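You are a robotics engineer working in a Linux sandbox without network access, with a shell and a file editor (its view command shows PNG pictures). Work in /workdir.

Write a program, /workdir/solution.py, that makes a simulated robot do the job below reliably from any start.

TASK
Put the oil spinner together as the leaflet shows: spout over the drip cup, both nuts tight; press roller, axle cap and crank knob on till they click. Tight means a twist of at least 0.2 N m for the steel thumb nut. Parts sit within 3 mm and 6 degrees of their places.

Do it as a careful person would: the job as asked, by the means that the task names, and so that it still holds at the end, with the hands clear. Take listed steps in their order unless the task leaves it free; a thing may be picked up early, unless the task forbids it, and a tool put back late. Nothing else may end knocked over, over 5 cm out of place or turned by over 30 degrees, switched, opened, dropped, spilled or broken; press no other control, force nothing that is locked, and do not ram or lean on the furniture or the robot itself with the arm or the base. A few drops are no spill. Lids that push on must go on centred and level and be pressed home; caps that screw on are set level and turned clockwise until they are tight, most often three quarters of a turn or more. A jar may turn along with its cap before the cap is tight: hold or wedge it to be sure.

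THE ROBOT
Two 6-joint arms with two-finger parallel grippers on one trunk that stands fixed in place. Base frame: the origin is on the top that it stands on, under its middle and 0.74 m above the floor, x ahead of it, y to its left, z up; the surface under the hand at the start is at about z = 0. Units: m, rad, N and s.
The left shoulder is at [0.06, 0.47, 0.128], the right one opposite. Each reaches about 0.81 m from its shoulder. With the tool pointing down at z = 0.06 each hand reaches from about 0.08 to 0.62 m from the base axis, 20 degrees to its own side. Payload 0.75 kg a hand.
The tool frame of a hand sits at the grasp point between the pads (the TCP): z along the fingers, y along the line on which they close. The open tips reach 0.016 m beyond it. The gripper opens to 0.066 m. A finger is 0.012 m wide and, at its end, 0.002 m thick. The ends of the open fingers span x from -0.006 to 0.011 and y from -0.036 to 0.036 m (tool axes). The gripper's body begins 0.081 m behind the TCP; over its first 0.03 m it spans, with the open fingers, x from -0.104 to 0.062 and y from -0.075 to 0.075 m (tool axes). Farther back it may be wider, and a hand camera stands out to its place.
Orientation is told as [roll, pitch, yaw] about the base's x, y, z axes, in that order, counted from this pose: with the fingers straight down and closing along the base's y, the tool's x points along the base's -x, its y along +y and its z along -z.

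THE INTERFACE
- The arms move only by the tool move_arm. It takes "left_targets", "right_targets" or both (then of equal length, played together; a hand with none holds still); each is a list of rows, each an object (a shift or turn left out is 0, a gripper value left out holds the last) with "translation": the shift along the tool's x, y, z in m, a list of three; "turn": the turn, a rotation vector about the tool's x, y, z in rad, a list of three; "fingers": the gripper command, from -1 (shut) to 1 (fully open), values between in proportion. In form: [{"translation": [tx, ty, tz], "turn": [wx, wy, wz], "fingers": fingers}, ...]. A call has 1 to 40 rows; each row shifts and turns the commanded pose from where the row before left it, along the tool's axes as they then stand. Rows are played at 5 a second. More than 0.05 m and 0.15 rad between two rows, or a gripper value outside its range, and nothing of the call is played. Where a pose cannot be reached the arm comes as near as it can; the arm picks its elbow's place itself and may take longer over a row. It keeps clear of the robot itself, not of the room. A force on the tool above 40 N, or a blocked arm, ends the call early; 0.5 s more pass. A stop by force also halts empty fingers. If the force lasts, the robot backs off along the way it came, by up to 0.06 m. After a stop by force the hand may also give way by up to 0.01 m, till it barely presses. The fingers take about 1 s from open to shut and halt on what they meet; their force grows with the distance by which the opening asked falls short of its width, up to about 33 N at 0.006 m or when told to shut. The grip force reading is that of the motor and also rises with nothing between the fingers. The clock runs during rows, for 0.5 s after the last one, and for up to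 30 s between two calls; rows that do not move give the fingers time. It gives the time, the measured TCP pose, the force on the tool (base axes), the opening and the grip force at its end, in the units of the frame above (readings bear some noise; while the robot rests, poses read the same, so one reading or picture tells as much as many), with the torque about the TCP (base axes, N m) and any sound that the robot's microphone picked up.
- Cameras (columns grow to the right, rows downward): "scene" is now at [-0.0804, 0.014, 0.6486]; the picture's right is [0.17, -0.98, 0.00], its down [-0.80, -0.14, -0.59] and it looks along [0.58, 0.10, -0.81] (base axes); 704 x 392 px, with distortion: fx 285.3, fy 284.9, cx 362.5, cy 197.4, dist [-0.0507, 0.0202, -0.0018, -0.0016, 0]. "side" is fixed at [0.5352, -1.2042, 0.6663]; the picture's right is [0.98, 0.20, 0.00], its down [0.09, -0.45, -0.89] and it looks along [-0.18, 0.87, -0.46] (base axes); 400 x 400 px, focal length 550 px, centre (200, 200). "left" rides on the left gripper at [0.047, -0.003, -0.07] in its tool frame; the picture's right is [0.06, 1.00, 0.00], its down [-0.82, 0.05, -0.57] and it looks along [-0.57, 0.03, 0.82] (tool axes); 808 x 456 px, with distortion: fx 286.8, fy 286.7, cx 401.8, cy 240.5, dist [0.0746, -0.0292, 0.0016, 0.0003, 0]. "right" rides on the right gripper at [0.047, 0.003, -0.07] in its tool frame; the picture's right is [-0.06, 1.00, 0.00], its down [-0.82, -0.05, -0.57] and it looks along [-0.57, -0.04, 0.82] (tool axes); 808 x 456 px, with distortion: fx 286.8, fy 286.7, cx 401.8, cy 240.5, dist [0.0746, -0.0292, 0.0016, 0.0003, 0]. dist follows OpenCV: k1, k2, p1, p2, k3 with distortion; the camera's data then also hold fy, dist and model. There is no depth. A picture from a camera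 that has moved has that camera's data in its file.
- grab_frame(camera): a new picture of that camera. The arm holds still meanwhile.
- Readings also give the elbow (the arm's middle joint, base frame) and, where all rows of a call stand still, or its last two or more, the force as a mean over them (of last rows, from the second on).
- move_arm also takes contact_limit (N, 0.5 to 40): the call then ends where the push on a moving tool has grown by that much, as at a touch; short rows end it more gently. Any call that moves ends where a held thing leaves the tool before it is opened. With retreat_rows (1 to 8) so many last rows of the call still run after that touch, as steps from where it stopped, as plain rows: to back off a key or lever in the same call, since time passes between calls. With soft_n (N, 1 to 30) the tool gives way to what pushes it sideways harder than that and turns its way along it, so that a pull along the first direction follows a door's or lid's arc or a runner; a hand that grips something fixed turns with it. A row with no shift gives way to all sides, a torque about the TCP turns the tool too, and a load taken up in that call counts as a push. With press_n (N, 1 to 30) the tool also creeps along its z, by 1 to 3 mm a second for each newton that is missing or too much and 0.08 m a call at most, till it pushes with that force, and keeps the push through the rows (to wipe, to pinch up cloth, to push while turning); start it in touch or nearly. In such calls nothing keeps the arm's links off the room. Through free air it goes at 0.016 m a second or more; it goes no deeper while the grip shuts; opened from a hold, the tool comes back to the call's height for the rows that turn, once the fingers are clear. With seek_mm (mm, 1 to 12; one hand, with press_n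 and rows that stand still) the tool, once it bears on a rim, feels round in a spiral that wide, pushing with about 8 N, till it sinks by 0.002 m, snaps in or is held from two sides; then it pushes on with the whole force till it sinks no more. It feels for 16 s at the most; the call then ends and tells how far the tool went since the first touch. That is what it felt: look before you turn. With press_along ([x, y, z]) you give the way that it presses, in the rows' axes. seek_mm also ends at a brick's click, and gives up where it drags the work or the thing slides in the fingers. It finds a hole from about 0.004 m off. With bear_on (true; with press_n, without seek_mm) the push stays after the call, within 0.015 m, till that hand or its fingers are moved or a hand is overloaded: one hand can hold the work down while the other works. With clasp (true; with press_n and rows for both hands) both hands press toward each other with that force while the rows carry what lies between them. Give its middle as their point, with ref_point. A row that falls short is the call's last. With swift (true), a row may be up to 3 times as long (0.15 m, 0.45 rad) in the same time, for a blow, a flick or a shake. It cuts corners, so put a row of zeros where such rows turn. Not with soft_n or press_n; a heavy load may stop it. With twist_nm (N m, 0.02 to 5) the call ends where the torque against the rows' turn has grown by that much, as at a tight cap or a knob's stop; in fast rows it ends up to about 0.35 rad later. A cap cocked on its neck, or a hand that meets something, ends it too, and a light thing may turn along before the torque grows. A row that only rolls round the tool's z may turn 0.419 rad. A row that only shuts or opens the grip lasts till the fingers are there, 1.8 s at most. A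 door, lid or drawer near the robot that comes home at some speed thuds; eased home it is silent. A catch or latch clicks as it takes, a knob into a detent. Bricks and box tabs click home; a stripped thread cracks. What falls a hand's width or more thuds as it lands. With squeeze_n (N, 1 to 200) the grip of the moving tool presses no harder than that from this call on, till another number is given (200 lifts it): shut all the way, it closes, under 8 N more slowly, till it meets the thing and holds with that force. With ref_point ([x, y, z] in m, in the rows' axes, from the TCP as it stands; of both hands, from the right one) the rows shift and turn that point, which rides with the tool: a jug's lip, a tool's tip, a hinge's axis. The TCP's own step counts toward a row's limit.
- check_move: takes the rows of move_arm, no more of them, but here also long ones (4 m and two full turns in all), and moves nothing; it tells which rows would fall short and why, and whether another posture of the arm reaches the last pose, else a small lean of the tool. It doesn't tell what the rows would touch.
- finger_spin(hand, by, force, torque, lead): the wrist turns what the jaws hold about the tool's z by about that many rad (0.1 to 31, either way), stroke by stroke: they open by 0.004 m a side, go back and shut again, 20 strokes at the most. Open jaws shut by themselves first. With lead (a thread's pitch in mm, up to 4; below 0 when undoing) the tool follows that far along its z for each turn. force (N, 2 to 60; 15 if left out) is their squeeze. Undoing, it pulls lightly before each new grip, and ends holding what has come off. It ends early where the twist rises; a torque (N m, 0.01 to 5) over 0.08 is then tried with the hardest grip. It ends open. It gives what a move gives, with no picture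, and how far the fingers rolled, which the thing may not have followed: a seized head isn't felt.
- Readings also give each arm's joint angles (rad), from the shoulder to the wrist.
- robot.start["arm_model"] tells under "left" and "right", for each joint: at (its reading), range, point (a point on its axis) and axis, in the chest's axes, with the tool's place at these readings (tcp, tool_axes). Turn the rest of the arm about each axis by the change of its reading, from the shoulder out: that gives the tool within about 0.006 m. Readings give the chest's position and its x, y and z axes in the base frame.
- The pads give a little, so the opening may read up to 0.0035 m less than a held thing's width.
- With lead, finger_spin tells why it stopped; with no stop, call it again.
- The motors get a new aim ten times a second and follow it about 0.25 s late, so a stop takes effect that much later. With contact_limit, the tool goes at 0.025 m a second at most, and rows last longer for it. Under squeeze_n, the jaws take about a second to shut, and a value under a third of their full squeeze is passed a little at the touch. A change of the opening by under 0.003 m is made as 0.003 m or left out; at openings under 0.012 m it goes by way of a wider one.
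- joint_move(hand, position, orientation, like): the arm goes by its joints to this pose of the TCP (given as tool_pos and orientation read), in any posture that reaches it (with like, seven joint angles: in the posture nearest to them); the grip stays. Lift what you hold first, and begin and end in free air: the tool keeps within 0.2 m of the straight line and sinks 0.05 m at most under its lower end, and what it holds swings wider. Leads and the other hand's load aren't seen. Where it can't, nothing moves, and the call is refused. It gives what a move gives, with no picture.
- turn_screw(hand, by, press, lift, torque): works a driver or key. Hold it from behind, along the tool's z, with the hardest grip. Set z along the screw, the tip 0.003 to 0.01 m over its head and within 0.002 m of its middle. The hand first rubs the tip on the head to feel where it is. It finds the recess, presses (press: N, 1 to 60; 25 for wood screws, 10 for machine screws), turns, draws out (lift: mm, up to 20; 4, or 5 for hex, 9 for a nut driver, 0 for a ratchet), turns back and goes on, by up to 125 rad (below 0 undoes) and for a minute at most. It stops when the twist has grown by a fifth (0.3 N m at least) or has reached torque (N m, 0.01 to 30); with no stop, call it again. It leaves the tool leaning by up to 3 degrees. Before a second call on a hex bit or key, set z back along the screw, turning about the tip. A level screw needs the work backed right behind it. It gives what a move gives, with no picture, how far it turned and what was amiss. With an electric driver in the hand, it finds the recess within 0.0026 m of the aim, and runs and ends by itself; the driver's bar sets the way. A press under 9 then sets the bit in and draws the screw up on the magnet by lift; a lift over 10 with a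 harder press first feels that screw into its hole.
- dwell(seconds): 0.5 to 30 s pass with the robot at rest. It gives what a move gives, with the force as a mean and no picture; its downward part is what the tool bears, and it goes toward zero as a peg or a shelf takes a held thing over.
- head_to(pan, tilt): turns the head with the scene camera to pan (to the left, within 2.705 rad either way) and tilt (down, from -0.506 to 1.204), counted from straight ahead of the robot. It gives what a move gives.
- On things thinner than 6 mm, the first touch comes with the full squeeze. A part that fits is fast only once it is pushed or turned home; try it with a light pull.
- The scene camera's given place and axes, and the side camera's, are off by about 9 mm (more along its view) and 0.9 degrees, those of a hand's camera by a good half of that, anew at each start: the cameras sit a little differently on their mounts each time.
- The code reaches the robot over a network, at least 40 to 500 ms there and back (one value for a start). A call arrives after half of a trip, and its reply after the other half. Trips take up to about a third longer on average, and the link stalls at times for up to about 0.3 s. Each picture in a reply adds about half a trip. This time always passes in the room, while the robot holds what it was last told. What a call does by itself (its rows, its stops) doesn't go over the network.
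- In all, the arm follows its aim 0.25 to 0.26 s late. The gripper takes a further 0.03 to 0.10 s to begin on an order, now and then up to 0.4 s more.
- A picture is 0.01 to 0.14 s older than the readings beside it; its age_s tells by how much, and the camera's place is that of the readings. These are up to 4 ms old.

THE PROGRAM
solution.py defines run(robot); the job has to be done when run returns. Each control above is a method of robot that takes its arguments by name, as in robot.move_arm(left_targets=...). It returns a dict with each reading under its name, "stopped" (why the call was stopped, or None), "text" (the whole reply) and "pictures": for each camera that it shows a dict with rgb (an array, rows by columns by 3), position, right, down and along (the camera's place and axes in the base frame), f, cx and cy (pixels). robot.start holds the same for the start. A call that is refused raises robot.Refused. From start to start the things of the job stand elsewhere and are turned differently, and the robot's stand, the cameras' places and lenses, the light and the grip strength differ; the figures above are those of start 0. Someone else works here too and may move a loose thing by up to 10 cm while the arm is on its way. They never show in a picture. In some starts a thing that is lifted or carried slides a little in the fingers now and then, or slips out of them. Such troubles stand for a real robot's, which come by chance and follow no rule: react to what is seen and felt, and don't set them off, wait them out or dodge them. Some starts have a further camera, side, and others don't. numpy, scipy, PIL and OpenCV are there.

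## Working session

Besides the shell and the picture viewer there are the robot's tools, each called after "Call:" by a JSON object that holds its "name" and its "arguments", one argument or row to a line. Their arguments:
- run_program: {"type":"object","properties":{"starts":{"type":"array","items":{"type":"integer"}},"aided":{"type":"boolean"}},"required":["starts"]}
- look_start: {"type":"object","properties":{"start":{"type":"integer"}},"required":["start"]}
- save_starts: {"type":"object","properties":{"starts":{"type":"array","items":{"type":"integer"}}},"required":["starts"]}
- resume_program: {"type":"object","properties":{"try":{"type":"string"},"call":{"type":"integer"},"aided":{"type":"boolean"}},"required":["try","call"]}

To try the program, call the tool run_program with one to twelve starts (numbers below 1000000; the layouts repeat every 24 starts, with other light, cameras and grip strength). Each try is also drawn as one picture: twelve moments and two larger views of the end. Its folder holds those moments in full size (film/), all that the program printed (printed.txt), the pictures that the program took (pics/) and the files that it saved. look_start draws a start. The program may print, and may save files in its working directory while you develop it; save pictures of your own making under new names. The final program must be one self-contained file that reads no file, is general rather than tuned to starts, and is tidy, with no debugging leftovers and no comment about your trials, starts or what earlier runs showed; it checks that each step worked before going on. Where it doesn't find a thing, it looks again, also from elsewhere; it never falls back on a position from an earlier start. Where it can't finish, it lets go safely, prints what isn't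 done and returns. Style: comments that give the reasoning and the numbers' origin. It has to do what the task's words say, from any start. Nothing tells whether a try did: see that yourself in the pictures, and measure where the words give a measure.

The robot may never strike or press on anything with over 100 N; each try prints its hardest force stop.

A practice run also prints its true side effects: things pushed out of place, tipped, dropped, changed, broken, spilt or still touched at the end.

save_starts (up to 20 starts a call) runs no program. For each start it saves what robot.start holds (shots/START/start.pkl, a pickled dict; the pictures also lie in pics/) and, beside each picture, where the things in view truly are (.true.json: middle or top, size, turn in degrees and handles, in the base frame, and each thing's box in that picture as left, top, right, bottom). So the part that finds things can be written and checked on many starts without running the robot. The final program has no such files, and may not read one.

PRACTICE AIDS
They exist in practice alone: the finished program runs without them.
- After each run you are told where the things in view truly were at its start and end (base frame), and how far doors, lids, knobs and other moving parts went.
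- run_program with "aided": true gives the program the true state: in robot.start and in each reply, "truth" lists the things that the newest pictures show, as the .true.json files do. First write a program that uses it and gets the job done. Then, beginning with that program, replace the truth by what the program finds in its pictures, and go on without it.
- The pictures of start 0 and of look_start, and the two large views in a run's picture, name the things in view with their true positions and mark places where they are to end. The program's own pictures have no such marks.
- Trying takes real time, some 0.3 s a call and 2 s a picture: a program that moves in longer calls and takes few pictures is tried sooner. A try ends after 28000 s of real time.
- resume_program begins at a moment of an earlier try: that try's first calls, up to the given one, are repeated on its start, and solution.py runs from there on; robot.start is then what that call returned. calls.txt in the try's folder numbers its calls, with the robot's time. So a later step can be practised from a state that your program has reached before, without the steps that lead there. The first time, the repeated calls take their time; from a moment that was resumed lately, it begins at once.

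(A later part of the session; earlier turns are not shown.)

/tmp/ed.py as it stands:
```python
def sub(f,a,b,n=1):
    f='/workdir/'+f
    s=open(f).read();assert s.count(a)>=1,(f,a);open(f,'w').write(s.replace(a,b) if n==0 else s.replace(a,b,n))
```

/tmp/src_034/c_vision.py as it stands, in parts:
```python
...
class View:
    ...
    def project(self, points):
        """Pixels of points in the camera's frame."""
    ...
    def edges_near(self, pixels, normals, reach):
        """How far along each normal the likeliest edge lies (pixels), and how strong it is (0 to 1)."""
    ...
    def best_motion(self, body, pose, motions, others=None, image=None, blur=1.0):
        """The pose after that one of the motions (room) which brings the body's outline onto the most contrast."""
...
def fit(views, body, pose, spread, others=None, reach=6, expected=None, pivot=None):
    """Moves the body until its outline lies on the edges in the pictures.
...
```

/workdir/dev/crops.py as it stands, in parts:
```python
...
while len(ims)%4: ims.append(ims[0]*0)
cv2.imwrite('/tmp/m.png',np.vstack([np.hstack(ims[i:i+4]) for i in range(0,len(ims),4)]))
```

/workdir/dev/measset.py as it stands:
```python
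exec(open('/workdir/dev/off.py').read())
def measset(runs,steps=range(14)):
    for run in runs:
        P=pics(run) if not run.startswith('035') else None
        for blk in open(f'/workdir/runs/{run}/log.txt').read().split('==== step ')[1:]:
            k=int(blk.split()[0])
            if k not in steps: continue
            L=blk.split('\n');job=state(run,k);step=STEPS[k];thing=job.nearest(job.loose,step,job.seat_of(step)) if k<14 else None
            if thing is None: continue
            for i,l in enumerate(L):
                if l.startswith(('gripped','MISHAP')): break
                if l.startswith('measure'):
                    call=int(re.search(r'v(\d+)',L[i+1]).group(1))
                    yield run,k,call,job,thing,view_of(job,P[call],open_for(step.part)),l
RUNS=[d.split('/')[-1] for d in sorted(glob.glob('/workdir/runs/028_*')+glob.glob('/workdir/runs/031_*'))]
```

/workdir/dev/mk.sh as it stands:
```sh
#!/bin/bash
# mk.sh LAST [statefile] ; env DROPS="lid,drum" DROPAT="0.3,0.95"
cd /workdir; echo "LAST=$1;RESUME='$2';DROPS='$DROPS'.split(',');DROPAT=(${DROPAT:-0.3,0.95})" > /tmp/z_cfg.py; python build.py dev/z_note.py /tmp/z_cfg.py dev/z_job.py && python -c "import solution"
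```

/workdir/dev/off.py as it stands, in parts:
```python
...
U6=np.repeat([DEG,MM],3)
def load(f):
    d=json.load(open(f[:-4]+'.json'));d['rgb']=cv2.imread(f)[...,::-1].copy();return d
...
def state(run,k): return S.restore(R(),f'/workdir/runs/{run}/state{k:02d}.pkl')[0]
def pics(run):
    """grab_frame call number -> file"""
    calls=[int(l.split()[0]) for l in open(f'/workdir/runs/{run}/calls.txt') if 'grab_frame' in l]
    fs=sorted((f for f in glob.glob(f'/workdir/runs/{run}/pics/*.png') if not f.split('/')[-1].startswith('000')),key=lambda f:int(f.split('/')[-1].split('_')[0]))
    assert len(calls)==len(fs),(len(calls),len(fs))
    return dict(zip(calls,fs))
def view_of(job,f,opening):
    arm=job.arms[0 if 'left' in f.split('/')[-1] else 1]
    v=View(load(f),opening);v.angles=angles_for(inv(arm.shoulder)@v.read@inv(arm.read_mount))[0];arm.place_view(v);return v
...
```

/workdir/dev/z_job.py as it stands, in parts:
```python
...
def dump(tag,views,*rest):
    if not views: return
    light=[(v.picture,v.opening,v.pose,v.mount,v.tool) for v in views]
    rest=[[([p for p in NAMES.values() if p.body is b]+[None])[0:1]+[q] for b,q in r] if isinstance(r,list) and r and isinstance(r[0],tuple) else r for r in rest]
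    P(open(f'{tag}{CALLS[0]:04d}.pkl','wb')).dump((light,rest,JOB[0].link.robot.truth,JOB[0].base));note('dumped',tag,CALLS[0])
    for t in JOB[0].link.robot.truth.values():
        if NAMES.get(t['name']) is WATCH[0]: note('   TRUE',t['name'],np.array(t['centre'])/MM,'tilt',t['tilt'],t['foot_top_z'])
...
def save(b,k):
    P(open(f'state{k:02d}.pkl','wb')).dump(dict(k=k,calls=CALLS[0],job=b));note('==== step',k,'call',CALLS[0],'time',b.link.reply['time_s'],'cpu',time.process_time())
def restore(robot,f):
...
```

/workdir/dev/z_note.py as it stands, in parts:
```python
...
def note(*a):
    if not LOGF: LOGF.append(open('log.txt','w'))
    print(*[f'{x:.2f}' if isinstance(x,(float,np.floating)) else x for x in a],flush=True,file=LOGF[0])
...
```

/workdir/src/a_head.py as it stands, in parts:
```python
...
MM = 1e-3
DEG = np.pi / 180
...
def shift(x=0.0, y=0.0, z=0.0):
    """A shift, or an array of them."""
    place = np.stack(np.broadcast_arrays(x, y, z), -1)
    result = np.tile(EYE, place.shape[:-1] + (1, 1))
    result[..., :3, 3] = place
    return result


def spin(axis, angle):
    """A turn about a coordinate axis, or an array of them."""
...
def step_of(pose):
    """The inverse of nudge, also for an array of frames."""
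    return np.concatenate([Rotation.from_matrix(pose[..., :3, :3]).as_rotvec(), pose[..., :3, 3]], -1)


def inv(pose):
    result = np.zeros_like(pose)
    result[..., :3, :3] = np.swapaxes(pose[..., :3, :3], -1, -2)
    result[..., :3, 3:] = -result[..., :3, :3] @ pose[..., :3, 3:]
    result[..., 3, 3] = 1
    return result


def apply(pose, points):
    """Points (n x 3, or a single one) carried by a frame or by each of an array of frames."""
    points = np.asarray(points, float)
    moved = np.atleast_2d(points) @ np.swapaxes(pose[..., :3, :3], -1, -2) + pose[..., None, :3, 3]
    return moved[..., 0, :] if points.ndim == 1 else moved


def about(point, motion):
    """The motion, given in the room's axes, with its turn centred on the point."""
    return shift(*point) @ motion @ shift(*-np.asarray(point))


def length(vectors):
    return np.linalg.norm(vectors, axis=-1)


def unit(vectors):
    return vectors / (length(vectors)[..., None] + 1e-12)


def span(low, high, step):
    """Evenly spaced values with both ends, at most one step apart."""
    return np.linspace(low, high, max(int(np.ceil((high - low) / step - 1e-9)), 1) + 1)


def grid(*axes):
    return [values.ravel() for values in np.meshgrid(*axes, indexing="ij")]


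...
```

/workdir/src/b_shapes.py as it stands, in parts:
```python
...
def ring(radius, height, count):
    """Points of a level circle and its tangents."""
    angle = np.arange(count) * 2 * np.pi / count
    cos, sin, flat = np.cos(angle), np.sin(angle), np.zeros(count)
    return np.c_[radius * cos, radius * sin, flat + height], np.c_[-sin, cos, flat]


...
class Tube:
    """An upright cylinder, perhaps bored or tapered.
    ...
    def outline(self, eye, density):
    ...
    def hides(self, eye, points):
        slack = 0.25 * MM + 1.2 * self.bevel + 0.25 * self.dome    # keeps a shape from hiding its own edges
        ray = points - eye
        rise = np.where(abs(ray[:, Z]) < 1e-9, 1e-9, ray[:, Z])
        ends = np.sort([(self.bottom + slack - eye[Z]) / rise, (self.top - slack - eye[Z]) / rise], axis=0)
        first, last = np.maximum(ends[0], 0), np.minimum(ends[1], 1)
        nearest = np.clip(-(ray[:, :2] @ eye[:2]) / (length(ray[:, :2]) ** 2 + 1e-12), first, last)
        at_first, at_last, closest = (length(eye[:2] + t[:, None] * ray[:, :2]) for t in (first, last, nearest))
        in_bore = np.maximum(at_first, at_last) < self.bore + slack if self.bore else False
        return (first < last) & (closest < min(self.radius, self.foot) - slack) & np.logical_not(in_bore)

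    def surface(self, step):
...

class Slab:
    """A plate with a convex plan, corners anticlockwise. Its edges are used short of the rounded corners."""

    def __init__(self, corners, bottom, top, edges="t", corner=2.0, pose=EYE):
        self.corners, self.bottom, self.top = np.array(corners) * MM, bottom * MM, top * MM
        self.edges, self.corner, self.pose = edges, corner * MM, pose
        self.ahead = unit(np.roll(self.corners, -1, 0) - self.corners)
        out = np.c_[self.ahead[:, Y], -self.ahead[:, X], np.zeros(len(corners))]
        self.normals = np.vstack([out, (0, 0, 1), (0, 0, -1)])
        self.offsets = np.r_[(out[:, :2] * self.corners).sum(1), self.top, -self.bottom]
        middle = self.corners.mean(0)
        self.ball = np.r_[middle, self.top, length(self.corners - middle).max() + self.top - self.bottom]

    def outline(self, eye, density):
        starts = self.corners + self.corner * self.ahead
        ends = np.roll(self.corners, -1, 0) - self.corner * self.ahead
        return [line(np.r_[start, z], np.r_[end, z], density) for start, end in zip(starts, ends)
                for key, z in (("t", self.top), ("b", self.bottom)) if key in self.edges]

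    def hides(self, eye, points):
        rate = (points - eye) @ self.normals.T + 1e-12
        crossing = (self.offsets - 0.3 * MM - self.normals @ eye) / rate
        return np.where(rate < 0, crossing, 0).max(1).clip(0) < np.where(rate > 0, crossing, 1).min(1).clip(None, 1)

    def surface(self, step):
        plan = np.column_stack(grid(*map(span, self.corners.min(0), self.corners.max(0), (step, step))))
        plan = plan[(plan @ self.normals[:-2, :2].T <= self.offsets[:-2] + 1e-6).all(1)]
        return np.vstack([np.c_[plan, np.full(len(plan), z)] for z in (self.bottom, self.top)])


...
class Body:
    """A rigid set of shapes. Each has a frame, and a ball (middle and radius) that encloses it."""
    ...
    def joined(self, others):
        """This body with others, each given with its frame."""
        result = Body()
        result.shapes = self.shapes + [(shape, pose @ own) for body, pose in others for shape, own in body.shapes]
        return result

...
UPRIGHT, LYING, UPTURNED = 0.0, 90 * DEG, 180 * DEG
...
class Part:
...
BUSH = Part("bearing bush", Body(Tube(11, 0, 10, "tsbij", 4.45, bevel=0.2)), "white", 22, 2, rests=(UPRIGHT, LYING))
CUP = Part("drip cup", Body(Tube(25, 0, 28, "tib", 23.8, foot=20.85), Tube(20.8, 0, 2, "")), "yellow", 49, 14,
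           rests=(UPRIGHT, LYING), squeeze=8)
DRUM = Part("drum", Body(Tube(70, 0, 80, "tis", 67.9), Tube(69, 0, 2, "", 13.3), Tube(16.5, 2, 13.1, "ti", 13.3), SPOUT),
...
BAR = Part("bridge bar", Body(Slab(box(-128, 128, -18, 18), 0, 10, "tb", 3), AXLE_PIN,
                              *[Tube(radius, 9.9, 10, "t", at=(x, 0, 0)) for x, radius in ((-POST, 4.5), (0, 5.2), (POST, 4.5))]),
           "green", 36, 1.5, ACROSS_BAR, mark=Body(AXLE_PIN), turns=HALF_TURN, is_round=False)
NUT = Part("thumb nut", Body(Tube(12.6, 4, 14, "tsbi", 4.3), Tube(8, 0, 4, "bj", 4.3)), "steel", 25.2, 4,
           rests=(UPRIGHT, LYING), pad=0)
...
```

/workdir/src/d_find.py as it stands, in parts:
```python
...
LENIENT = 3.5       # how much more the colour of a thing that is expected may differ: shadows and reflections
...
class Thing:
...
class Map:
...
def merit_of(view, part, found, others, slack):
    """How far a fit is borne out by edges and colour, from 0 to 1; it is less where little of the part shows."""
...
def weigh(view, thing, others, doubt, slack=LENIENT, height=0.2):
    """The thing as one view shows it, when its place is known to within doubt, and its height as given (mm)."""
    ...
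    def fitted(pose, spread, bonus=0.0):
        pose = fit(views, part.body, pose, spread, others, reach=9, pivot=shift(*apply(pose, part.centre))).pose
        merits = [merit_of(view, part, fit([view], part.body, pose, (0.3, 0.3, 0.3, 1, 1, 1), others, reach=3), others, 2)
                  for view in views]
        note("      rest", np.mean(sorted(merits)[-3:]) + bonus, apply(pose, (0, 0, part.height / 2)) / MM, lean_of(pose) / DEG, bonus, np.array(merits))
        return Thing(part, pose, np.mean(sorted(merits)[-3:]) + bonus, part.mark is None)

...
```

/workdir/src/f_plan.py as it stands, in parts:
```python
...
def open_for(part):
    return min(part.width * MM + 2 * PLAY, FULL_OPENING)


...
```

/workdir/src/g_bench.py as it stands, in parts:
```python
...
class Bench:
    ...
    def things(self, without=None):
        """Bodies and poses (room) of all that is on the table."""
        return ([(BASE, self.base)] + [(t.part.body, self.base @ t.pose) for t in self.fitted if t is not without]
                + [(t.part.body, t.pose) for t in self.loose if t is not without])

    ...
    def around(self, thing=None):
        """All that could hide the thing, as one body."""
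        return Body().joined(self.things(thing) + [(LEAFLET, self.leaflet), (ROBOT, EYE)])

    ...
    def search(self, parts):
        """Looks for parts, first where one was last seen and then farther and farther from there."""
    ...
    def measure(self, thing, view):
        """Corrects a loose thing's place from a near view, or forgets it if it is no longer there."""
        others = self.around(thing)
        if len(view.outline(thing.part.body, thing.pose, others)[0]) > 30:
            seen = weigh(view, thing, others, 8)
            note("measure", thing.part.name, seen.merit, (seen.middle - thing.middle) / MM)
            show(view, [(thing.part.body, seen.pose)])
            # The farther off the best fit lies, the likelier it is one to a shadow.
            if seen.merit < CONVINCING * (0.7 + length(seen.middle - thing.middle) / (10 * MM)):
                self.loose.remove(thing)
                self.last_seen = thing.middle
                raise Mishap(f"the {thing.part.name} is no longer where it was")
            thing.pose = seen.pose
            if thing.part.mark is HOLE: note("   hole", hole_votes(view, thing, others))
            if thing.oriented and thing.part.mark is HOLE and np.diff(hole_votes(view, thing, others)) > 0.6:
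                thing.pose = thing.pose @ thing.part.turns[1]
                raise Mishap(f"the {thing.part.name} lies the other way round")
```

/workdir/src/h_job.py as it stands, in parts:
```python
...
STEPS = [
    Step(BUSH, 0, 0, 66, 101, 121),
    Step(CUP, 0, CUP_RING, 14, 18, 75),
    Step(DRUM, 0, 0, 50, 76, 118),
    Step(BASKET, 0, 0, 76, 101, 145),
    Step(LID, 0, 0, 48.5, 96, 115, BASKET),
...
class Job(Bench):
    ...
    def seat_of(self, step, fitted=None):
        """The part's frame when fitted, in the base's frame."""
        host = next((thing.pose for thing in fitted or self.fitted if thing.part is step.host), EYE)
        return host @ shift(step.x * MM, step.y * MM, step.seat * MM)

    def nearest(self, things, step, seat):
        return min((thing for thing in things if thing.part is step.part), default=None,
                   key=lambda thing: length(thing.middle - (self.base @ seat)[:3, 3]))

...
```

```bash
cd /workdir && cat > /tmp/cupset.py <<'E'
exec(open('/workdir/dev/off.py').read())
out=[]
for d in sorted(glob.glob('/workdir/runs/03[169]_start*')):
    run=d.split('/')[-1]
    if run=='039_start5': continue
    P=pics(run);job=state(run,1);after=state(run,2)
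    blk=open(f'{d}/log.txt').read().split('==== step ')[2];L=blk.split('\n')
    thing=job.nearest(job.loose,STEPS[1],job.seat_of(STEPS[1]))
    for i,l in enumerate(L):
        if l.startswith(('measure drip','seated drip','grip drip')):
            call=int(re.search(r'v(\d+)',L[i+1]).group(1))
            if l.startswith('measure'):
                v=view_of(job,P[call],open_for(CUP));others=job.around(thing)
                seen=weigh(v,thing,others,8);thing.pose=seen.pose;out.append((run,'table',call,v,seen.pose,others))
            elif l.startswith('grip'):
                v=view_of(job,P[call],0.047);out.append((run,'grip',call,v,thing.pose,Body()))
            else:
                v=view_of(job,P[call],open_for(CUP));out.append((run,'seat',call,v,after.base@after.fitted[-1].pose,Body().joined(after.things(after.fitted[-1]))))
for o in out: o[3].__dict__.pop('picture',None);o[3].rgb=o[3].rgb.astype(np.uint8)
pickle.dump(out,open('/tmp/cupset.pkl','wb'));print(len(out))
ims=[]
for run,kind,call,v,pose,o in out[:4]+out[-8:]:
    c=v.project(apply(inv(v.pose),apply(pose,(0,0,0.02))));s=1.3*0.03*287/length(v.pose[:3,3]-pose[:3,3])
    k=330/(2*s);M=np.float32([[k,0,165-k*c[0]],[0,k,165-k*c[1]]])
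    im=cv2.warpAffine(v.rgb[...,::-1].copy(),M,(330,330),flags=cv2.INTER_CUBIC)
    for q in v.outline(CUP.body,fit([v],CUP.body,pose,(0.01,0.01,0.01,4,4,0.2),o).pose,o)[1][::2]: cv2.circle(im,tuple((M@np.r_[q,1]).round().astype(int).tolist()),1,(255,0,0),-1)
    cv2.putText(im,f'{run} {kind}',(1,12),0,0.45,(0,255,255),1);ims.append(im)
cv2.imwrite('/tmp/m.png',np.vstack([np.hstack(ims[i:i+4]) for i in range(0,len(ims),4)]))
E
python /tmp/cupset.py
```

```text
77
```

View /tmp/m.png

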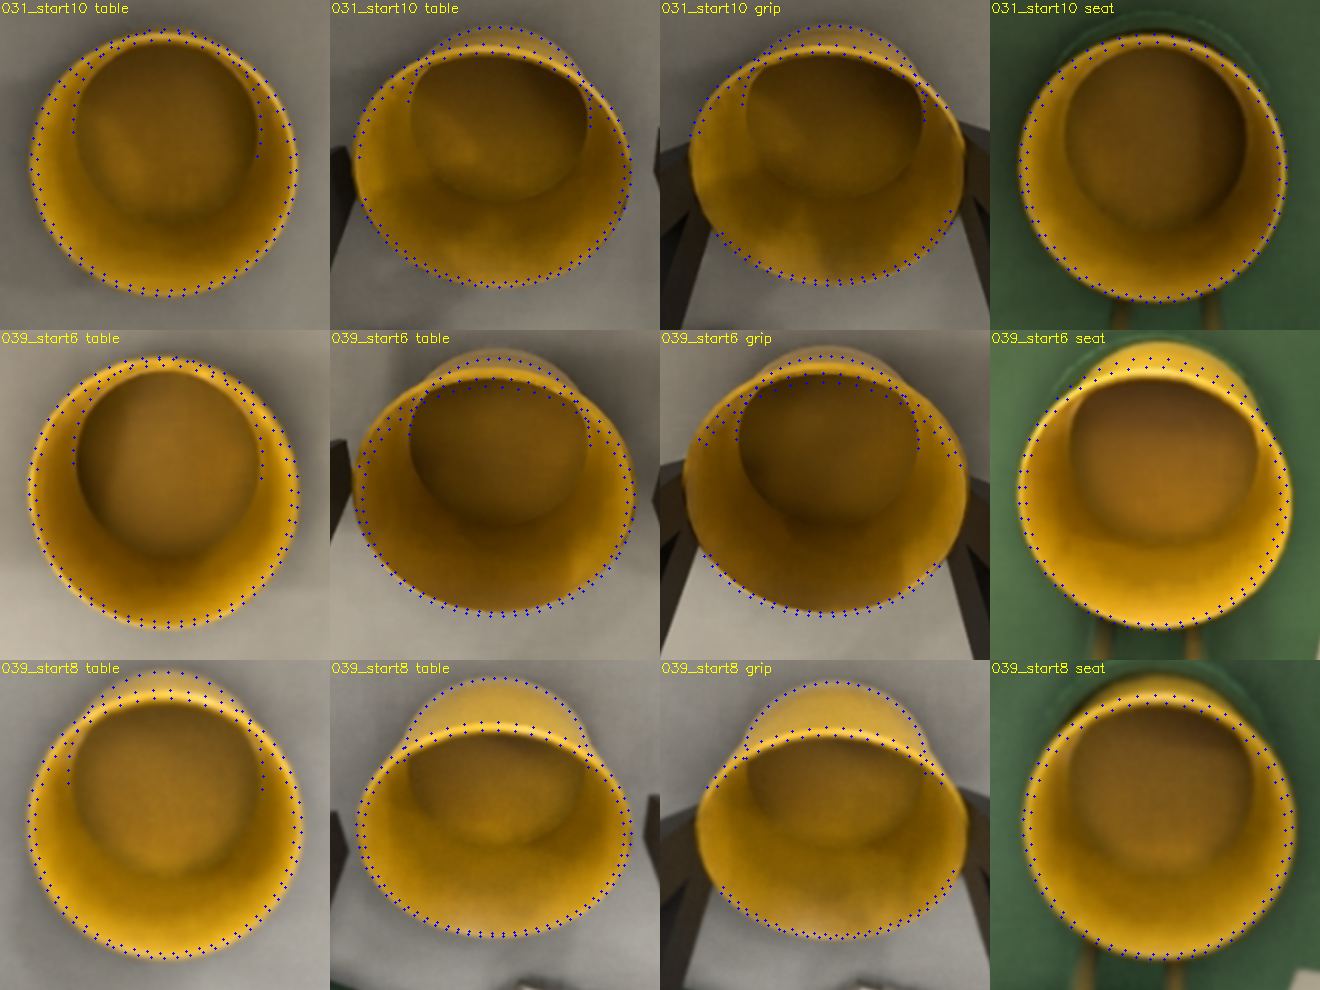

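```bash
cd /workdir && python - <<'E'
import sys; sys.path.insert(0,'/tmp')
from ed import sub
sub('src/b_shapes.py','''        at_first, at_last, closest = (length(eye[:2] + t[:, None] * ray[:, :2]) for t in (first, last, nearest))
        in_bore = np.maximum(at_first, at_last) < self.bore + slack if self.bore else False
        return (first < last) & (closest < min(self.radius, self.foot) - slack) & np.logical_not(in_bore)
''','''        taper = (self.radius - self.foot) / (self.top - self.bottom)
        radii = [length(eye[:2] + t[:, None] * ray[:, :2]) + taper * (self.top - eye[Z] - t * rise) for t in (first, last, nearest)]
        in_bore = np.maximum(*radii[:2]) < self.bore + slack if self.bore else False
        return (first < last) & (np.min(radii, 0) < self.radius - slack) & np.logical_not(in_bore)
''')
sub('src/b_shapes.py','''class Slab:''','''class Bead(Tube):
    """A rolled rim. Its outer outline shows all round, the inner one only before the inside of its vessel."""

    def __init__(self, radius, top, thickness):
        super().__init__(radius, top - thickness, top, bore=radius - thickness, bevel=thickness / 4)

    def outline(self, eye, density):
        half = (self.top - self.bottom) / 2
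        points, tangents = ring(self.radius - half, self.top - half, int(np.clip(2 * np.pi * self.radius * density, 12, 120)))
        out = half * unit(np.cross(points - eye, tangents)) * np.sign(eye[Z] - self.top)
        near = ((eye - points) * points)[:, :2].sum(1) > 0
        return [(points + out, tangents), ((points - out)[near], tangents[near])]


class Slab:''')
E
dev/mk.sh 14; cat > /tmp/cupfit.py <<'E'
exec(open('/workdir/dev/off.py').read())
D=pickle.load(open('/tmp/cupset.pkl','rb'))
D=[d for d in D if not (d[0]=='039_start6' and d[1]=='seat')]
def body(p):
    R,top,th,foot,fr,fz,bev=p
    return Body(Tube(R-th/2,0,top-th/2,"b",R-th/2-0.8,foot=foot,bevel=bev),Tube(fr,0,fz,"t"),Bead(R,top,th))
def refit(b,poses):
    out=[]
    for (run,kind,call,v,_,o),pose in zip(D,poses):
        out.append(fit([v],b,pose,(0.01,0.01,0.01,4,4,0.7),o,reach=4))
    return out
def score(b,poses):
    s=[]
    for (run,kind,call,v,_,o),pose in zip(D,poses):
        _,px,n=v.outline(b,pose,o);g,st=v.edges_near(px,n,3);s.append(np.mean((st>0)*np.exp(-(g/0.8)**2)))
    return np.mean(s)
p=np.array([25.2,28.6,2.0,20.85,19.8,1.5,0.0])
poses=[v.best_motion(body(p),pose,shift(*grid(*[span(-4,4,0.5)*MM]*2)),o) for run,kind,call,v,pose,o in D]
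print('old',np.mean([f.support for f in refit(CUP.body,poses)]))
for it in range(4):
    F=refit(body(p),poses);poses=[f.pose for f in F];print(p,np.mean([f.support for f in F]),np.min([f.support for f in F]),np.mean([f.pose[Z,3]-d[4][Z,3] for f,d in zip(F,D)])/MM,flush=True)
    for k in range(7):
        c=[p+np.eye(7)[k]*d for d in (-0.5,-0.25,-0.1,0,0.1,0.25,0.5)];c=[q for q in c if q[6]>=0 and q[5]>0.2]
        p=c[int(np.argmax([score(body(q),poses) for q in c]))]
E
time python /tmp/cupfit.py
```

```text
old 0.5284932321914511
[25.2  28.6   2.   20.85 19.8   1.5   0.  ] 0.6021843237777628 0.3088235294117647 -0.27107637599182705
[25.2  28.6   2.   21.35 20.3   1.25  0.  ] 0.7245592817575297 0.3235294117647059 -0.4749642842694919
[25.2  28.6   1.9  21.45 20.3   1.25  0.  ] 0.743999487055469 0.3431372549019608 -0.5448894821587771
[25.2  28.6   1.8  21.45 20.3   1.5   0.  ] 0.7532502451416107 0.3940677966101695 -0.595600897950438
real	0m49.991s
user	0m48.744s
sys	0m1.416s
```

```bash
cd /workdir && sed -i 's/p=np.array(\[25.2,28.6,2.0,20.85,19.8,1.5,0.0\])/p=np.array([25.2,28.2,1.8,21.5,20.3,1.0,0.0])/; s/(0.01,0.01,0.01,4,4,0.7)/(0.01,0.01,0.01,4,4,0.4)/; s/range(4):/range(3):/' /tmp/cupfit.py && cat >> /tmp/cupfit.py <<'E'
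b=body(p);print(p)
D=pickle.load(open('/tmp/cupset.pkl','rb'))
for run,kind,call,v,pose,o in D:
    q=v.best_motion(b,pose,shift(*grid(*[span(-8,8,8/6)*MM]*2)),o)
    f=fit([v],b,q,(0.01,0.01,0.01,4,4,0.2),o,reach=4)
    txt=''
    if kind=='seat':
        g=fit([v],b,pose,(1,1,0.01,0.7,0.7,1.5),o,reach=4);txt=f'{g.support:.2f} {step_of(inv(pose)@g.pose)/U6}'
        piv=pose@shift(z=0.028)
        g=fit([v],b,pose,(6,6,0.01,2,2,2),o,reach=9,pivot=piv);txt+=f' free {g.support:.2f} {step_of(inv(piv)@g.pose@shift(z=0.028))/U6}'
    if kind=='seat' or f.support<0.6: print(run,kind,round(f.support,2),f.count,(f.pose-pose)[:3,3]/MM,txt)
E
python /tmp/cupfit.py
```

```text
old 0.5276628303085524
[25.2 28.2  1.8 21.5 20.3  1.   0. ] 0.7548280119835876 0.3263888888888889 -0.1412194367643734
[25.2 28.2  1.7 21.5 20.3  1.1  0. ] 0.7574468978140727 0.3472222222222222 -0.20856846264168977
[25.2  28.2   1.7  21.6  20.2   1.35  0.  ] 0.7763181949264636 0.3399014778325123 -0.24910109900825753
[25.2  28.2   1.6  21.6  20.2   1.35  0.  ]
031_start10 seat 0.8 141 [0.29 1.24 0.05] 0.73 [-0.81  0.05  0.    0.29  0.76  0.45] free 0.74 [-0.86  0.06 -0.    0.31  1.16  0.44]
031_start11 seat 0.79 139 [0.83 0.25 0.17] 0.75 [-0.39  0.13  0.   -0.32  0.56  0.74] free 0.76 [-0.38  0.25 -0.   -0.25  0.75  0.73]
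031_start25 seat 0.8 143 [ 0.17 -0.31 -0.03] 0.80 [-0.34  0.09  0.    0.27  0.03 -0.01] free 0.74 [-0.47  0.26  0.    0.33  0.21 -0.01]
031_start5 seat 0.82 144 [-0.46 -0.91 -0.04] 0.57 [-0.81  0.77  0.   -0.06 -0.06 -2.07] free 0.82 [-0.68  0.38 -0.   -0.09 -1.01  0.1 ]
031_start6 seat 0.78 142 [-0.14  0.51  0.08] 0.72 [-0.22 -0.07  0.   -0.5  -0.27  0.34] free 0.72 [-0.38 -0.3   0.   -0.55 -0.17  0.39]
031_start7 seat 0.62 146 [ 0.61  0.67 -0.1 ] 0.86 [ 1.24  0.2   0.    0.6   0.14 -0.12] free 0.84 [ 1.55  0.02 -0.    0.7  -0.38  0.02]
031_start8 seat 0.84 145 [0.76 0.58 0.2 ] 0.80 [-0.45 -0.08 -0.   -0.65  0.32  1.04] free 0.79 [-0.57  0.06 -0.   -0.69  0.53  1.1 ]
031_start9 seat 0.82 145 [ 1.07 -0.49  0.2 ] 0.78 [-0.49 -0.05  0.    0.65  0.58  0.9 ] free 0.77 [-0.47 -0.21 -0.    0.62  0.83  0.9 ]
036_start10 seat 0.77 140 [-0.52  1.8   0.01] 0.48 [ 0.6   0.28 -0.   -0.38  0.22  2.56] free 0.56 [ 5.74  2.94 -0.12 -0.2   0.32  0.68]
036_start10 seat 0.87 140 [-0.36  1.78  0.03] 0.58 [ 0.79 -0.81  0.   -0.9   0.42  2.32] free 0.57 [ 3.48 -0.92 -0.   -1.11  0.3   1.33]
036_start11 seat 0.26 141 [-0.01  0.12  0.02] 0.51 [ 1.25 -0.38  0.    0.13  0.55  2.59] free 0.71 [-0.58 -0.01  0.    0.01  1.49  0.79]
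036_start7 seat 0.68 140 [ 0.33  0.17 -0.02] 0.76 [ 1.12  0.1  -0.    0.21  0.45  0.27] free 0.80 [ 1.56 -0.16 -0.    0.27  0.03  0.47]
036_start9 seat 0.79 141 [ 0.63 -1.34  0.13] 0.77 [-0.55  0.19 -0.    1.3   0.03  0.74] free 0.76 [-0.68 -0.15 -0.    1.37  0.28  0.83]
039_start0 seat 0.78 144 [ 0.35  1.37 -0.04] 0.78 [-0.69 -0.6   0.   -1.11  0.08  0.04] free 0.78 [-1.41 -0.16 -0.   -1.38  0.41  0.25]
039_start1 seat 0.8 138 [0.46 1.17 0.03] 0.74 [-0.67 -0.39 -0.   -1.01  0.09  0.34] free 0.74 [-1.01 -0.31 -0.   -1.2   0.41  0.47]
039_start2 seat 0.33 144 [-0.17  0.4   0.02] 0.54 [ 0.66 -0.45  0.    0.18 -0.55  3.18] free 0.52 [ 3.54 -1.09  0.   -0.29 -0.12  1.22]
039_start3 seat 0.8 139 [ 0.68 -0.16 -0.  ] 0.72 [-0.79 -0.17 -0.    0.23  0.26  0.25] free 0.73 [-1.07 -0.37 -0.    0.14  0.64  0.31]
039_start4 seat 1.0 107 [-0.83  0.19  0.18] 0.82 [ 0.62  0.09 -0.   -0.23 -0.56  0.59] free 0.79 [-0.46 -0.09 -0.   -0.2  -0.78  0.55]
039_start6 seat 0.42 143 [1.75 0.39 0.02] 0.39 [-0.6   0.46 -0.   -0.43 -0.32  0.77] free 0.87 [-7.55  3.2  -0.01  0.17  0.62  2.69]
039_start8 seat 0.77 145 [0.14 0.89 0.16] 0.80 [-0.39 -0.35 -0.   -0.8  -0.36  0.99] free 0.79 [-0.62 -0.15  0.   -0.96 -0.22  1.13]
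```

```bash
cd /workdir && python - <<'E'
import sys; sys.path.insert(0,'/tmp')
from ed import sub
sub('src/b_shapes.py','''CUP = Part("drip cup", Body(Tube(25, 0, 28, "tib", 23.8, foot=20.85), Tube(20.8, 0, 2, "")), "yellow", 49, 14,
           rests=(UPRIGHT, LYING), squeeze=8)''','''CUP = Part("drip cup", Body(Tube(24.4, 0, 27.4, "b", 23.6, foot=21.6), Tube(20.2, 0, 1.35, "t"), Bead(25.2, 28.2, 1.6)),
           "yellow", 49, 14, rests=(UPRIGHT, LYING), squeeze=8)''')
E
dev/mk.sh 14; python dev/mont.py /tmp/m.png 2 0.8 200 0 1050 624 runs/039_start8/v0162_020.jpg runs/039_start8/v0164_021.jpg runs/039_start8/v0181_023.jpg runs/039_start8/v0198_025.jpg
```

```text
(no output)
```

View /tmp/m.png

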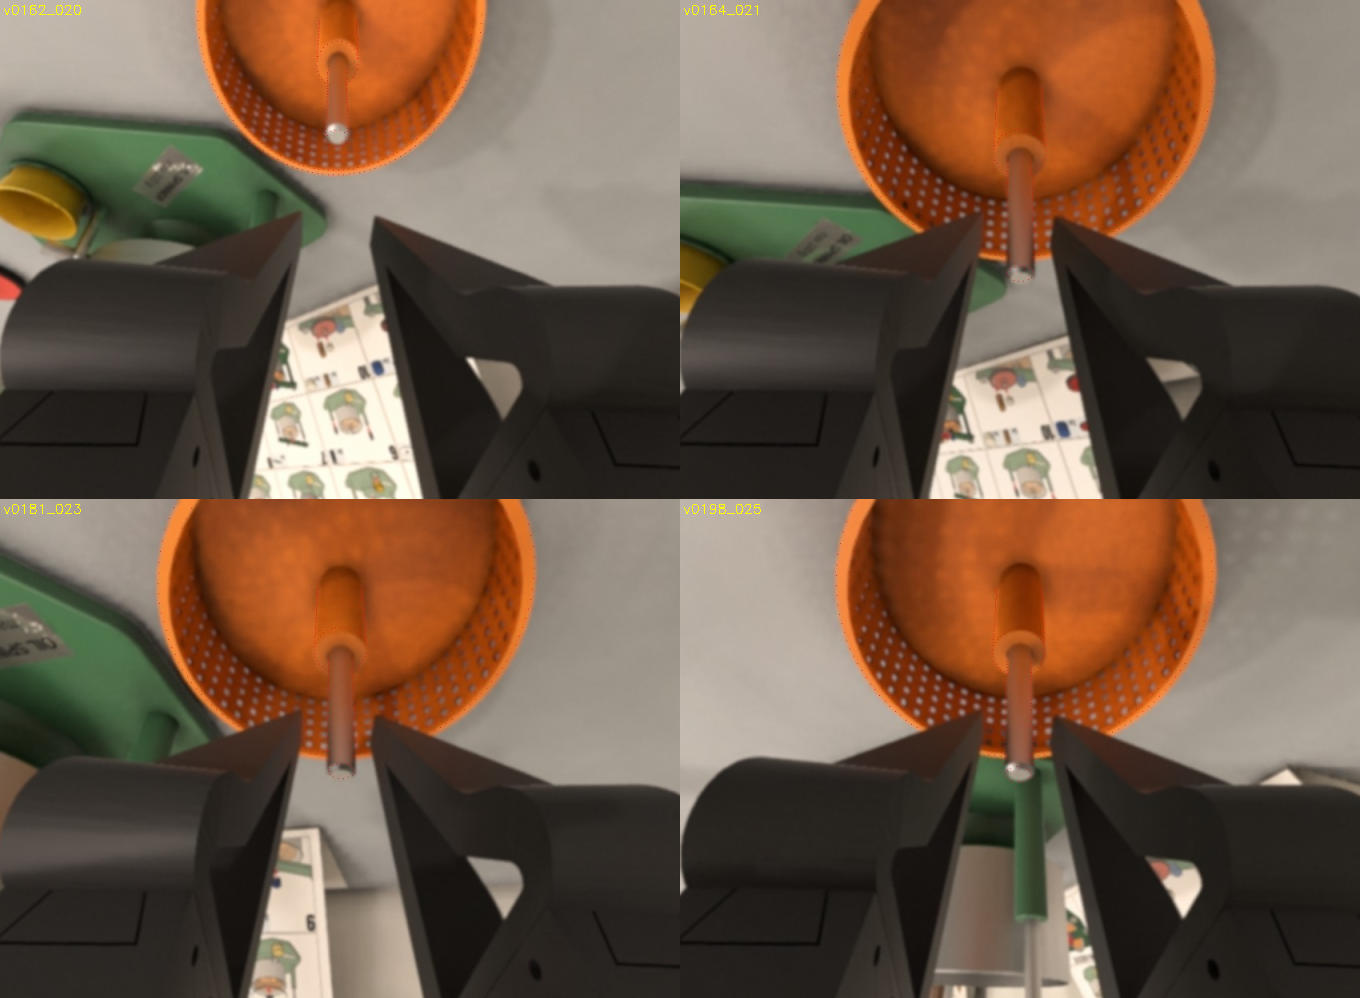

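```bash
cd /workdir && cat > /tmp/meas2.py <<'E'
exec(open('/workdir/dev/measset.py').read())
RUNS=[d.split('/')[-1] for d in sorted(glob.glob('/workdir/runs/036_*')+glob.glob('/workdir/runs/039_*'))]
from collections import defaultdict
res=defaultdict(list)
def weigh2(view, thing, others, doubt, height, multi):
    part = thing.part
    has_heading = part is BAR or thing.lean == LYING
    yaws = span(-1, 1, 0.34) * (4 if part is BAR else 12) * DEG if has_heading else [0]
    x, y, yaw = grid(*[span(-doubt, doubt, doubt / 6) * MM] * 2, yaws)
    pose = view.best_motion(part.body, thing.pose, about(thing.middle, shift(x, y) @ spin(Z, yaw)), others)
    spread = (0.01, 0.01, 5 if has_heading else 0.01, 4, 4, height)
    starts=[pose]+([shift(*d)@pose for d in ring(1.5*MM,0,4)[0]] if multi else [])
    fits=[fit([view], part.body, p, spread, others, reach=4,expected=pose) for p in starts]
    found=max(fits,key=lambda f:f.support)
    if found.support<fits[0].support+0.1: found=fits[0]
    return Thing(part, found.pose, merit_of(view, part, found, others, LENIENT), thing.oriented)
for run,k,call,job,thing,v,l in measset(RUNS):
    o=job.around(thing);r=[weigh2(v,thing,o,8,h,m) for h,m in ((0.2,0),(1.5,0),(0.2,1),(1.5,1))]
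    if r[0].merit<0.1 and r[3].merit<0.2: continue
    res[thing.part.name].append([t.merit for t in r]+[length((r[1].pose-r[0].pose)[:2,3])/MM,abs(r[1].pose-r[0].pose)[Z,3]/MM,length((r[2].pose-r[0].pose)[:2,3])/MM])
    thing.pose=r[2].pose
for n,a in res.items():
    a=np.array(a);print(f'{n:14s}',len(a),'mean',a.mean(0),'min',a[:,:4].min(0),'max',a[:,4:].max(0))
E
time python /tmp/meas2.py
```

```text
bearing bush   24 mean [0.68 0.72 0.68 0.72 0.46 0.88 0.  ] min [0.45 0.5  0.45 0.5 ] max [1.47 1.89 0.  ]
drip cup       22 mean [0.68 0.7  0.68 0.71 0.15 0.44 0.  ] min [0.56 0.56 0.56 0.56] max [1.07 1.92 0.  ]
drum           39 mean [0.68 0.68 0.68 0.69 0.35 0.24 0.06] min [0.38 0.38 0.38 0.38] max [3.56 0.92 2.38]
basket         22 mean [0.47 0.75 0.47 0.77 0.62 1.09 0.  ] min [0.26 0.3  0.26 0.54] max [1.6  1.95 0.  ]
lid            22 mean [0.51 0.57 0.51 0.57 0.38 0.82 0.  ] min [0.3  0.45 0.3  0.45] max [0.83 1.5  0.  ]
spacer sleeve  44 mean [0.72 0.73 0.72 0.74 0.39 0.47 0.  ] min [0.52 0.56 0.52 0.56] max [2.14 1.85 0.  ]
bridge bar     20 mean [0.83 0.85 0.83 0.85 0.19 0.26 0.  ] min [0.46 0.69 0.46 0.69] max [0.77 1.28 0.  ]
thumb nut      44 mean [0.57 0.72 0.57 0.72 0.69 1.41 0.01] min [0.39 0.54 0.39 0.54] max [1.45 2.3  0.22]
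hand wheel     18 mean [0.65 0.68 0.65 0.68 0.14 0.23 0.  ] min [0.11 0.13 0.11 0.13] max [0.97 0.99 0.  ]
drive roller   18 mean [0.81 0.82 0.81 0.82 0.32 0.4  0.  ] min [0.64 0.72 0.64 0.72] max [1.28 0.98 0.  ]
axle cap       18 mean [0.67 0.67 0.67 0.67 0.24 0.4  0.  ] min [0.52 0.56 0.52 0.56] max [0.78 0.89 0.  ]
crank knob     27 mean [0.7  0.74 0.7  0.74 0.54 0.7  0.  ] min [0.54 0.55 0.54 0.55] max [1.77 1.79 0.  ]
real	1m33.528s
user	1m32.582s
sys	0m1.120s
```

```bash
cd /workdir && cat > /tmp/refit.py <<'E'
exec(open('/workdir/dev/measset.py').read())
RUNS=[d.split('/')[-1] for d in sorted(glob.glob('/workdir/runs/036_*')+glob.glob('/workdir/runs/039_*')+glob.glob('/workdir/runs/031_*'))]
M={'basket':([3],[58,44.6,54.8,9,44.6,4,96],lambda R,t,b,h,ht,s,st:Body(Tube(R,0,t,"tisb",b),Tube(57,0,2,""),Tube(h,2,ht,"ts"),Tube(s,ht,st,"ts",bevel=0.5))),
   'lid':([4],[15,9.5,21.3,4.95,72,9],lambda r,b,t,bo,R,T:Body(Tube(r,b,t,"tsbi",bo,bevel=0.3),Tube(R,6,T,"t",4.95),Tube(66,0,6,"",64))),
   'nut':([8],[12.6,4,14,4.3,8,0.01],lambda R,b,t,bo,r,bev:Body(Tube(R,b,t,"tsbi",bo,bevel=bev),Tube(r,0,b,"bj",bo))),
   'bush':([0],[11,10,4.45,0.2],lambda R,t,bo,bev:Body(Tube(R,0,t,"tsbij",bo,bevel=bev)))}
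for name in sys.argv[1:]:
    steps,p,make=M[name];p=np.array(p,float);D=[]
    for run,k,call,job,thing,v,l in measset(RUNS,steps):
        o=job.around(thing);s=weigh(v,thing,o,8,height=1.5)
        if s.merit>0.35: D.append((v,thing.pose.copy(),s.pose,o));v.__dict__.pop('picture',None)
    poses=[d[2] for d in D]
    def score(b,poses):
        s=[]
        for (v,_,_,o),pose in zip(D,poses):
            _,px,n=v.outline(b,pose);g,st=v.edges_near(px,n,3);s.append(np.mean((st>0)*np.exp(-(g/0.8)**2)))
        return np.mean(s)
    for it in range(4):
        b=make(*p)
        F=[fit([v],b,pose,(0.01,0.01,0.01,4,4,1.5),reach=4,expected=shift(z=e[Z,3]-pose[Z,3])@pose) for (v,e,_,o),pose in zip(D,poses)]
        dz=np.array([f.pose[Z,3]-d[1][Z,3] for f,d in zip(F,D)])/MM
        print(name,len(D),p,np.mean([f.support for f in F]).round(3),'dz',dz.mean().round(2),dz.std().round(2),flush=True)
        poses=[fit([d[0]],b,shift(z=-dz.mean()*MM)@f.pose,(0.01,0.01,0.01,4,4,0.01),reach=4).pose for f,d in zip(F,D)]
        for k in list(range(len(p)))*(it<3):
            c=[p+np.eye(len(p))[k]*d for d in (-1.2,-0.6,-0.3,-0.1,0,0.1,0.3,0.6,1.2)];c=[q for q in c if (q>0).all()]
            p=c[int(np.argmax([score(make(*q),poses) for q in c]))]
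E
(python /tmp/refit.py basket lid > /tmp/r1.txt &) ; python /tmp/refit.py nut bush; sleep 20; cat /tmp/r1.txt
```

```text
nut 38 [12.6   4.   14.    4.3   8.    0.01] 0.718 dz -1.4 0.46
nut 38 [12.3   3.4  14.    4.2   9.2   0.01] 0.754 dz 0.16 0.37
nut 38 [12.3   3.4  14.    4.2   9.5   0.01] 0.756 dz 0.16 0.37
nut 38 [12.3   3.4  14.    4.2   9.5   0.01] 0.756 dz 0.16 0.37
bush 40 [11.   10.    4.45  0.2 ] 0.749 dz 0.84 0.69
bush 40 [11.1  10.1   4.45  0.2 ] 0.741 dz 0.07 0.63
bush 40 [11.1  10.    4.45  0.2 ] 0.762 dz 0.19 0.63
bush 40 [11.1   9.9   4.45  0.2 ] 0.771 dz 0.32 0.62
basket 35 [58.  44.6 54.8  9.  44.6  4.  96. ] 0.803 dz 1.49 0.6
basket 35 [58.3 44.9 54.9  9.  45.8  4.1 96.3] 0.779 dz 0.74 0.55
basket 35 [58.4 45.5 55.   9.  45.8  4.1 97.5] 0.796 dz -0.09 0.54
basket 35 [58.3 45.6 55.   9.1 45.7  4.1 97.4] 0.801 dz -0.08 0.55
lid 38 [15.    9.5  21.3   4.95 72.    9.  ] 0.661 dz 1.03 0.45
lid 38 [15.1   9.6  21.6   4.65 72.6   9.1 ] 0.679 dz 0.08 0.46
lid 38 [15.1   9.6  21.6   4.55 72.5   9.1 ] 0.687 dz 0.14 0.45
```

```bash
cd /workdir && python - <<'E'
import sys; sys.path.insert(0,'/tmp')
from ed import sub
sub('src/b_shapes.py','''Body(Tube(12.6, 4, 14, "tsbi", 4.3), Tube(8, 0, 4, "bj", 4.3))''','''Body(Tube(12.3, 3.5, 14, "tsbi", 4.2), Tube(8, 0, 3.5, "bj", 4.2))''')
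sub('src/g_bench.py','''            seen = weigh(view, thing, others, 8)
            note("measure"''','''            seen = weigh(view, thing, others, 8, height=1.5 if thing.part.radius > 50 * MM else 0.2)    # size tells distance
            note("measure"''')
E
dev/mk.sh 14; cat > /tmp/cup3.py <<'E'
exec(open('/workdir/dev/off.py').read())
D=pickle.load(open('/tmp/cupset.pkl','rb'))
for run,kind,call,v,seat,o in D:
    if kind!='seat': continue
    rim=seat@shift(z=CUP.height)
    fits=[fit([v],CUP.body,shift(*p)@seat,(6,6,0.01,2,2,2),o,reach=r,expected=seat,pivot=rim) for p in ring(1.5*MM,0,6)[0] for r in (3,9)]
    g=max(fits,key=lambda f:f.support)
    print(run,f'{g.support:.2f}',step_of(inv(rim)@g.pose@shift(z=CUP.height))/U6,(apply(inv(seat)@g.pose,ring(21*MM,0,12)[0])[:,Z].max()/MM).round(1),np.array([f.support for f in fits]))
E
python /tmp/cup3.py
```

```text
031_start10 0.76 [-0.78  0.19  0.    0.32  1.16  0.45] 0.7 [0.41 0.74 0.72 0.73 0.76 0.73 0.51 0.73 0.49 0.73 0.44 0.75]
031_start11 0.79 [-0.3   0.29 -0.   -0.23  0.67  0.76] 0.9 [0.72 0.75 0.72 0.76 0.79 0.76 0.71 0.74 0.7  0.75 0.76 0.76]
031_start25 0.74 [-0.47  0.26  0.    0.33  0.21 -0.01] 0.2 [0.68 0.7  0.61 0.62 0.5  0.74 0.51 0.72 0.47 0.72 0.6  0.62]
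031_start5 0.83 [-0.68  0.39 -0.01 -0.08 -1.    0.08] 0.4 [0.61 0.71 0.55 0.63 0.5  0.67 0.83 0.82 0.82 0.82 0.68 0.83]
031_start6 0.74 [-0.49 -0.03  0.   -0.53 -0.18  0.45] 0.6 [0.64 0.66 0.69 0.71 0.74 0.73 0.49 0.73 0.49 0.73 0.7  0.73]
031_start7 0.85 [ 1.55  0.02 -0.    0.7  -0.38  0.03] 0.6 [0.85 0.85 0.85 0.84 0.63 0.66 0.53 0.66 0.44 0.85 0.41 0.85]
031_start8 0.79 [-0.55  0.04 -0.   -0.69  0.54  1.08] 1.3 [0.79 0.79 0.79 0.79 0.49 0.79 0.52 0.5  0.37 0.78 0.66 0.79]
031_start9 0.78 [-0.46 -0.23 -0.    0.62  0.83  0.89] 1.1 [0.77 0.77 0.59 0.77 0.38 0.77 0.32 0.77 0.57 0.78 0.77 0.77]
036_start10 0.77 [-0.82  0.35 -0.   -0.47  1.75  0.38] 0.7 [0.45 0.64 0.68 0.73 0.77 0.72 0.57 0.58 0.39 0.57 0.31 0.48]
036_start10 0.88 [-0.53  0.23 -0.   -0.36  1.73  0.33] 0.5 [0.51 0.85 0.88 0.84 0.86 0.83 0.58 0.55 0.4  0.54 0.31 0.58]
036_start11 0.71 [-0.58 -0.   -0.    0.01  1.49  0.79] 1.0 [0.71 0.71 0.42 0.71 0.51 0.71 0.64 0.71 0.52 0.71 0.52 0.71]
036_start7 0.79 [ 1.55 -0.02 -0.    0.28  0.03  0.49] 1.1 [0.61 0.78 0.75 0.73 0.5  0.6  0.61 0.6  0.52 0.79 0.75 0.79]
036_start9 0.78 [-0.8  -0.53  0.    1.35  0.27  0.89] 1.2 [0.6  0.78 0.38 0.78 0.39 0.78 0.34 0.76 0.47 0.76 0.77 0.76]
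039_start0 0.77 [-1.25 -0.16 -0.   -1.38  0.42  0.2 ] 0.7 [0.6  0.67 0.74 0.77 0.74 0.71 0.49 0.71 0.32 0.73 0.41 0.65]
039_start1 0.77 [-1.16  0.22  0.   -1.17  0.39  0.55] 1.0 [0.61 0.76 0.75 0.77 0.73 0.75 0.49 0.74 0.35 0.76 0.34 0.75]
039_start2 0.82 [-0.4  -0.27 -0.   -0.13  1.33  0.6 ] 0.8 [0.82 0.82 0.43 0.82 0.48 0.53 0.38 0.5  0.48 0.53 0.49 0.82]
039_start3 0.75 [-1.34  0.2   0.01  0.16  0.61  0.44] 0.9 [0.6  0.73 0.73 0.7  0.43 0.72 0.51 0.73 0.44 0.73 0.75 0.74]
039_start4 0.91 [ 0.5  -0.36  0.   -0.22 -0.87  0.6 ] 0.8 [0.9  0.81 0.87 0.82 0.81 0.81 0.82 0.82 0.83 0.82 0.91 0.82]
039_start6 0.86 [-7.57  3.17 -0.    0.18  0.65  2.69] 6.0 [0.85 0.85 0.4  0.86 0.41 0.57 0.35 0.43 0.36 0.57 0.42 0.86]
039_start8 0.80 [-0.63 -0.18  0.   -0.96 -0.22  1.14] 1.4 [0.49 0.8  0.79 0.79 0.8  0.79 0.52 0.47 0.39 0.52 0.33 0.79]
```

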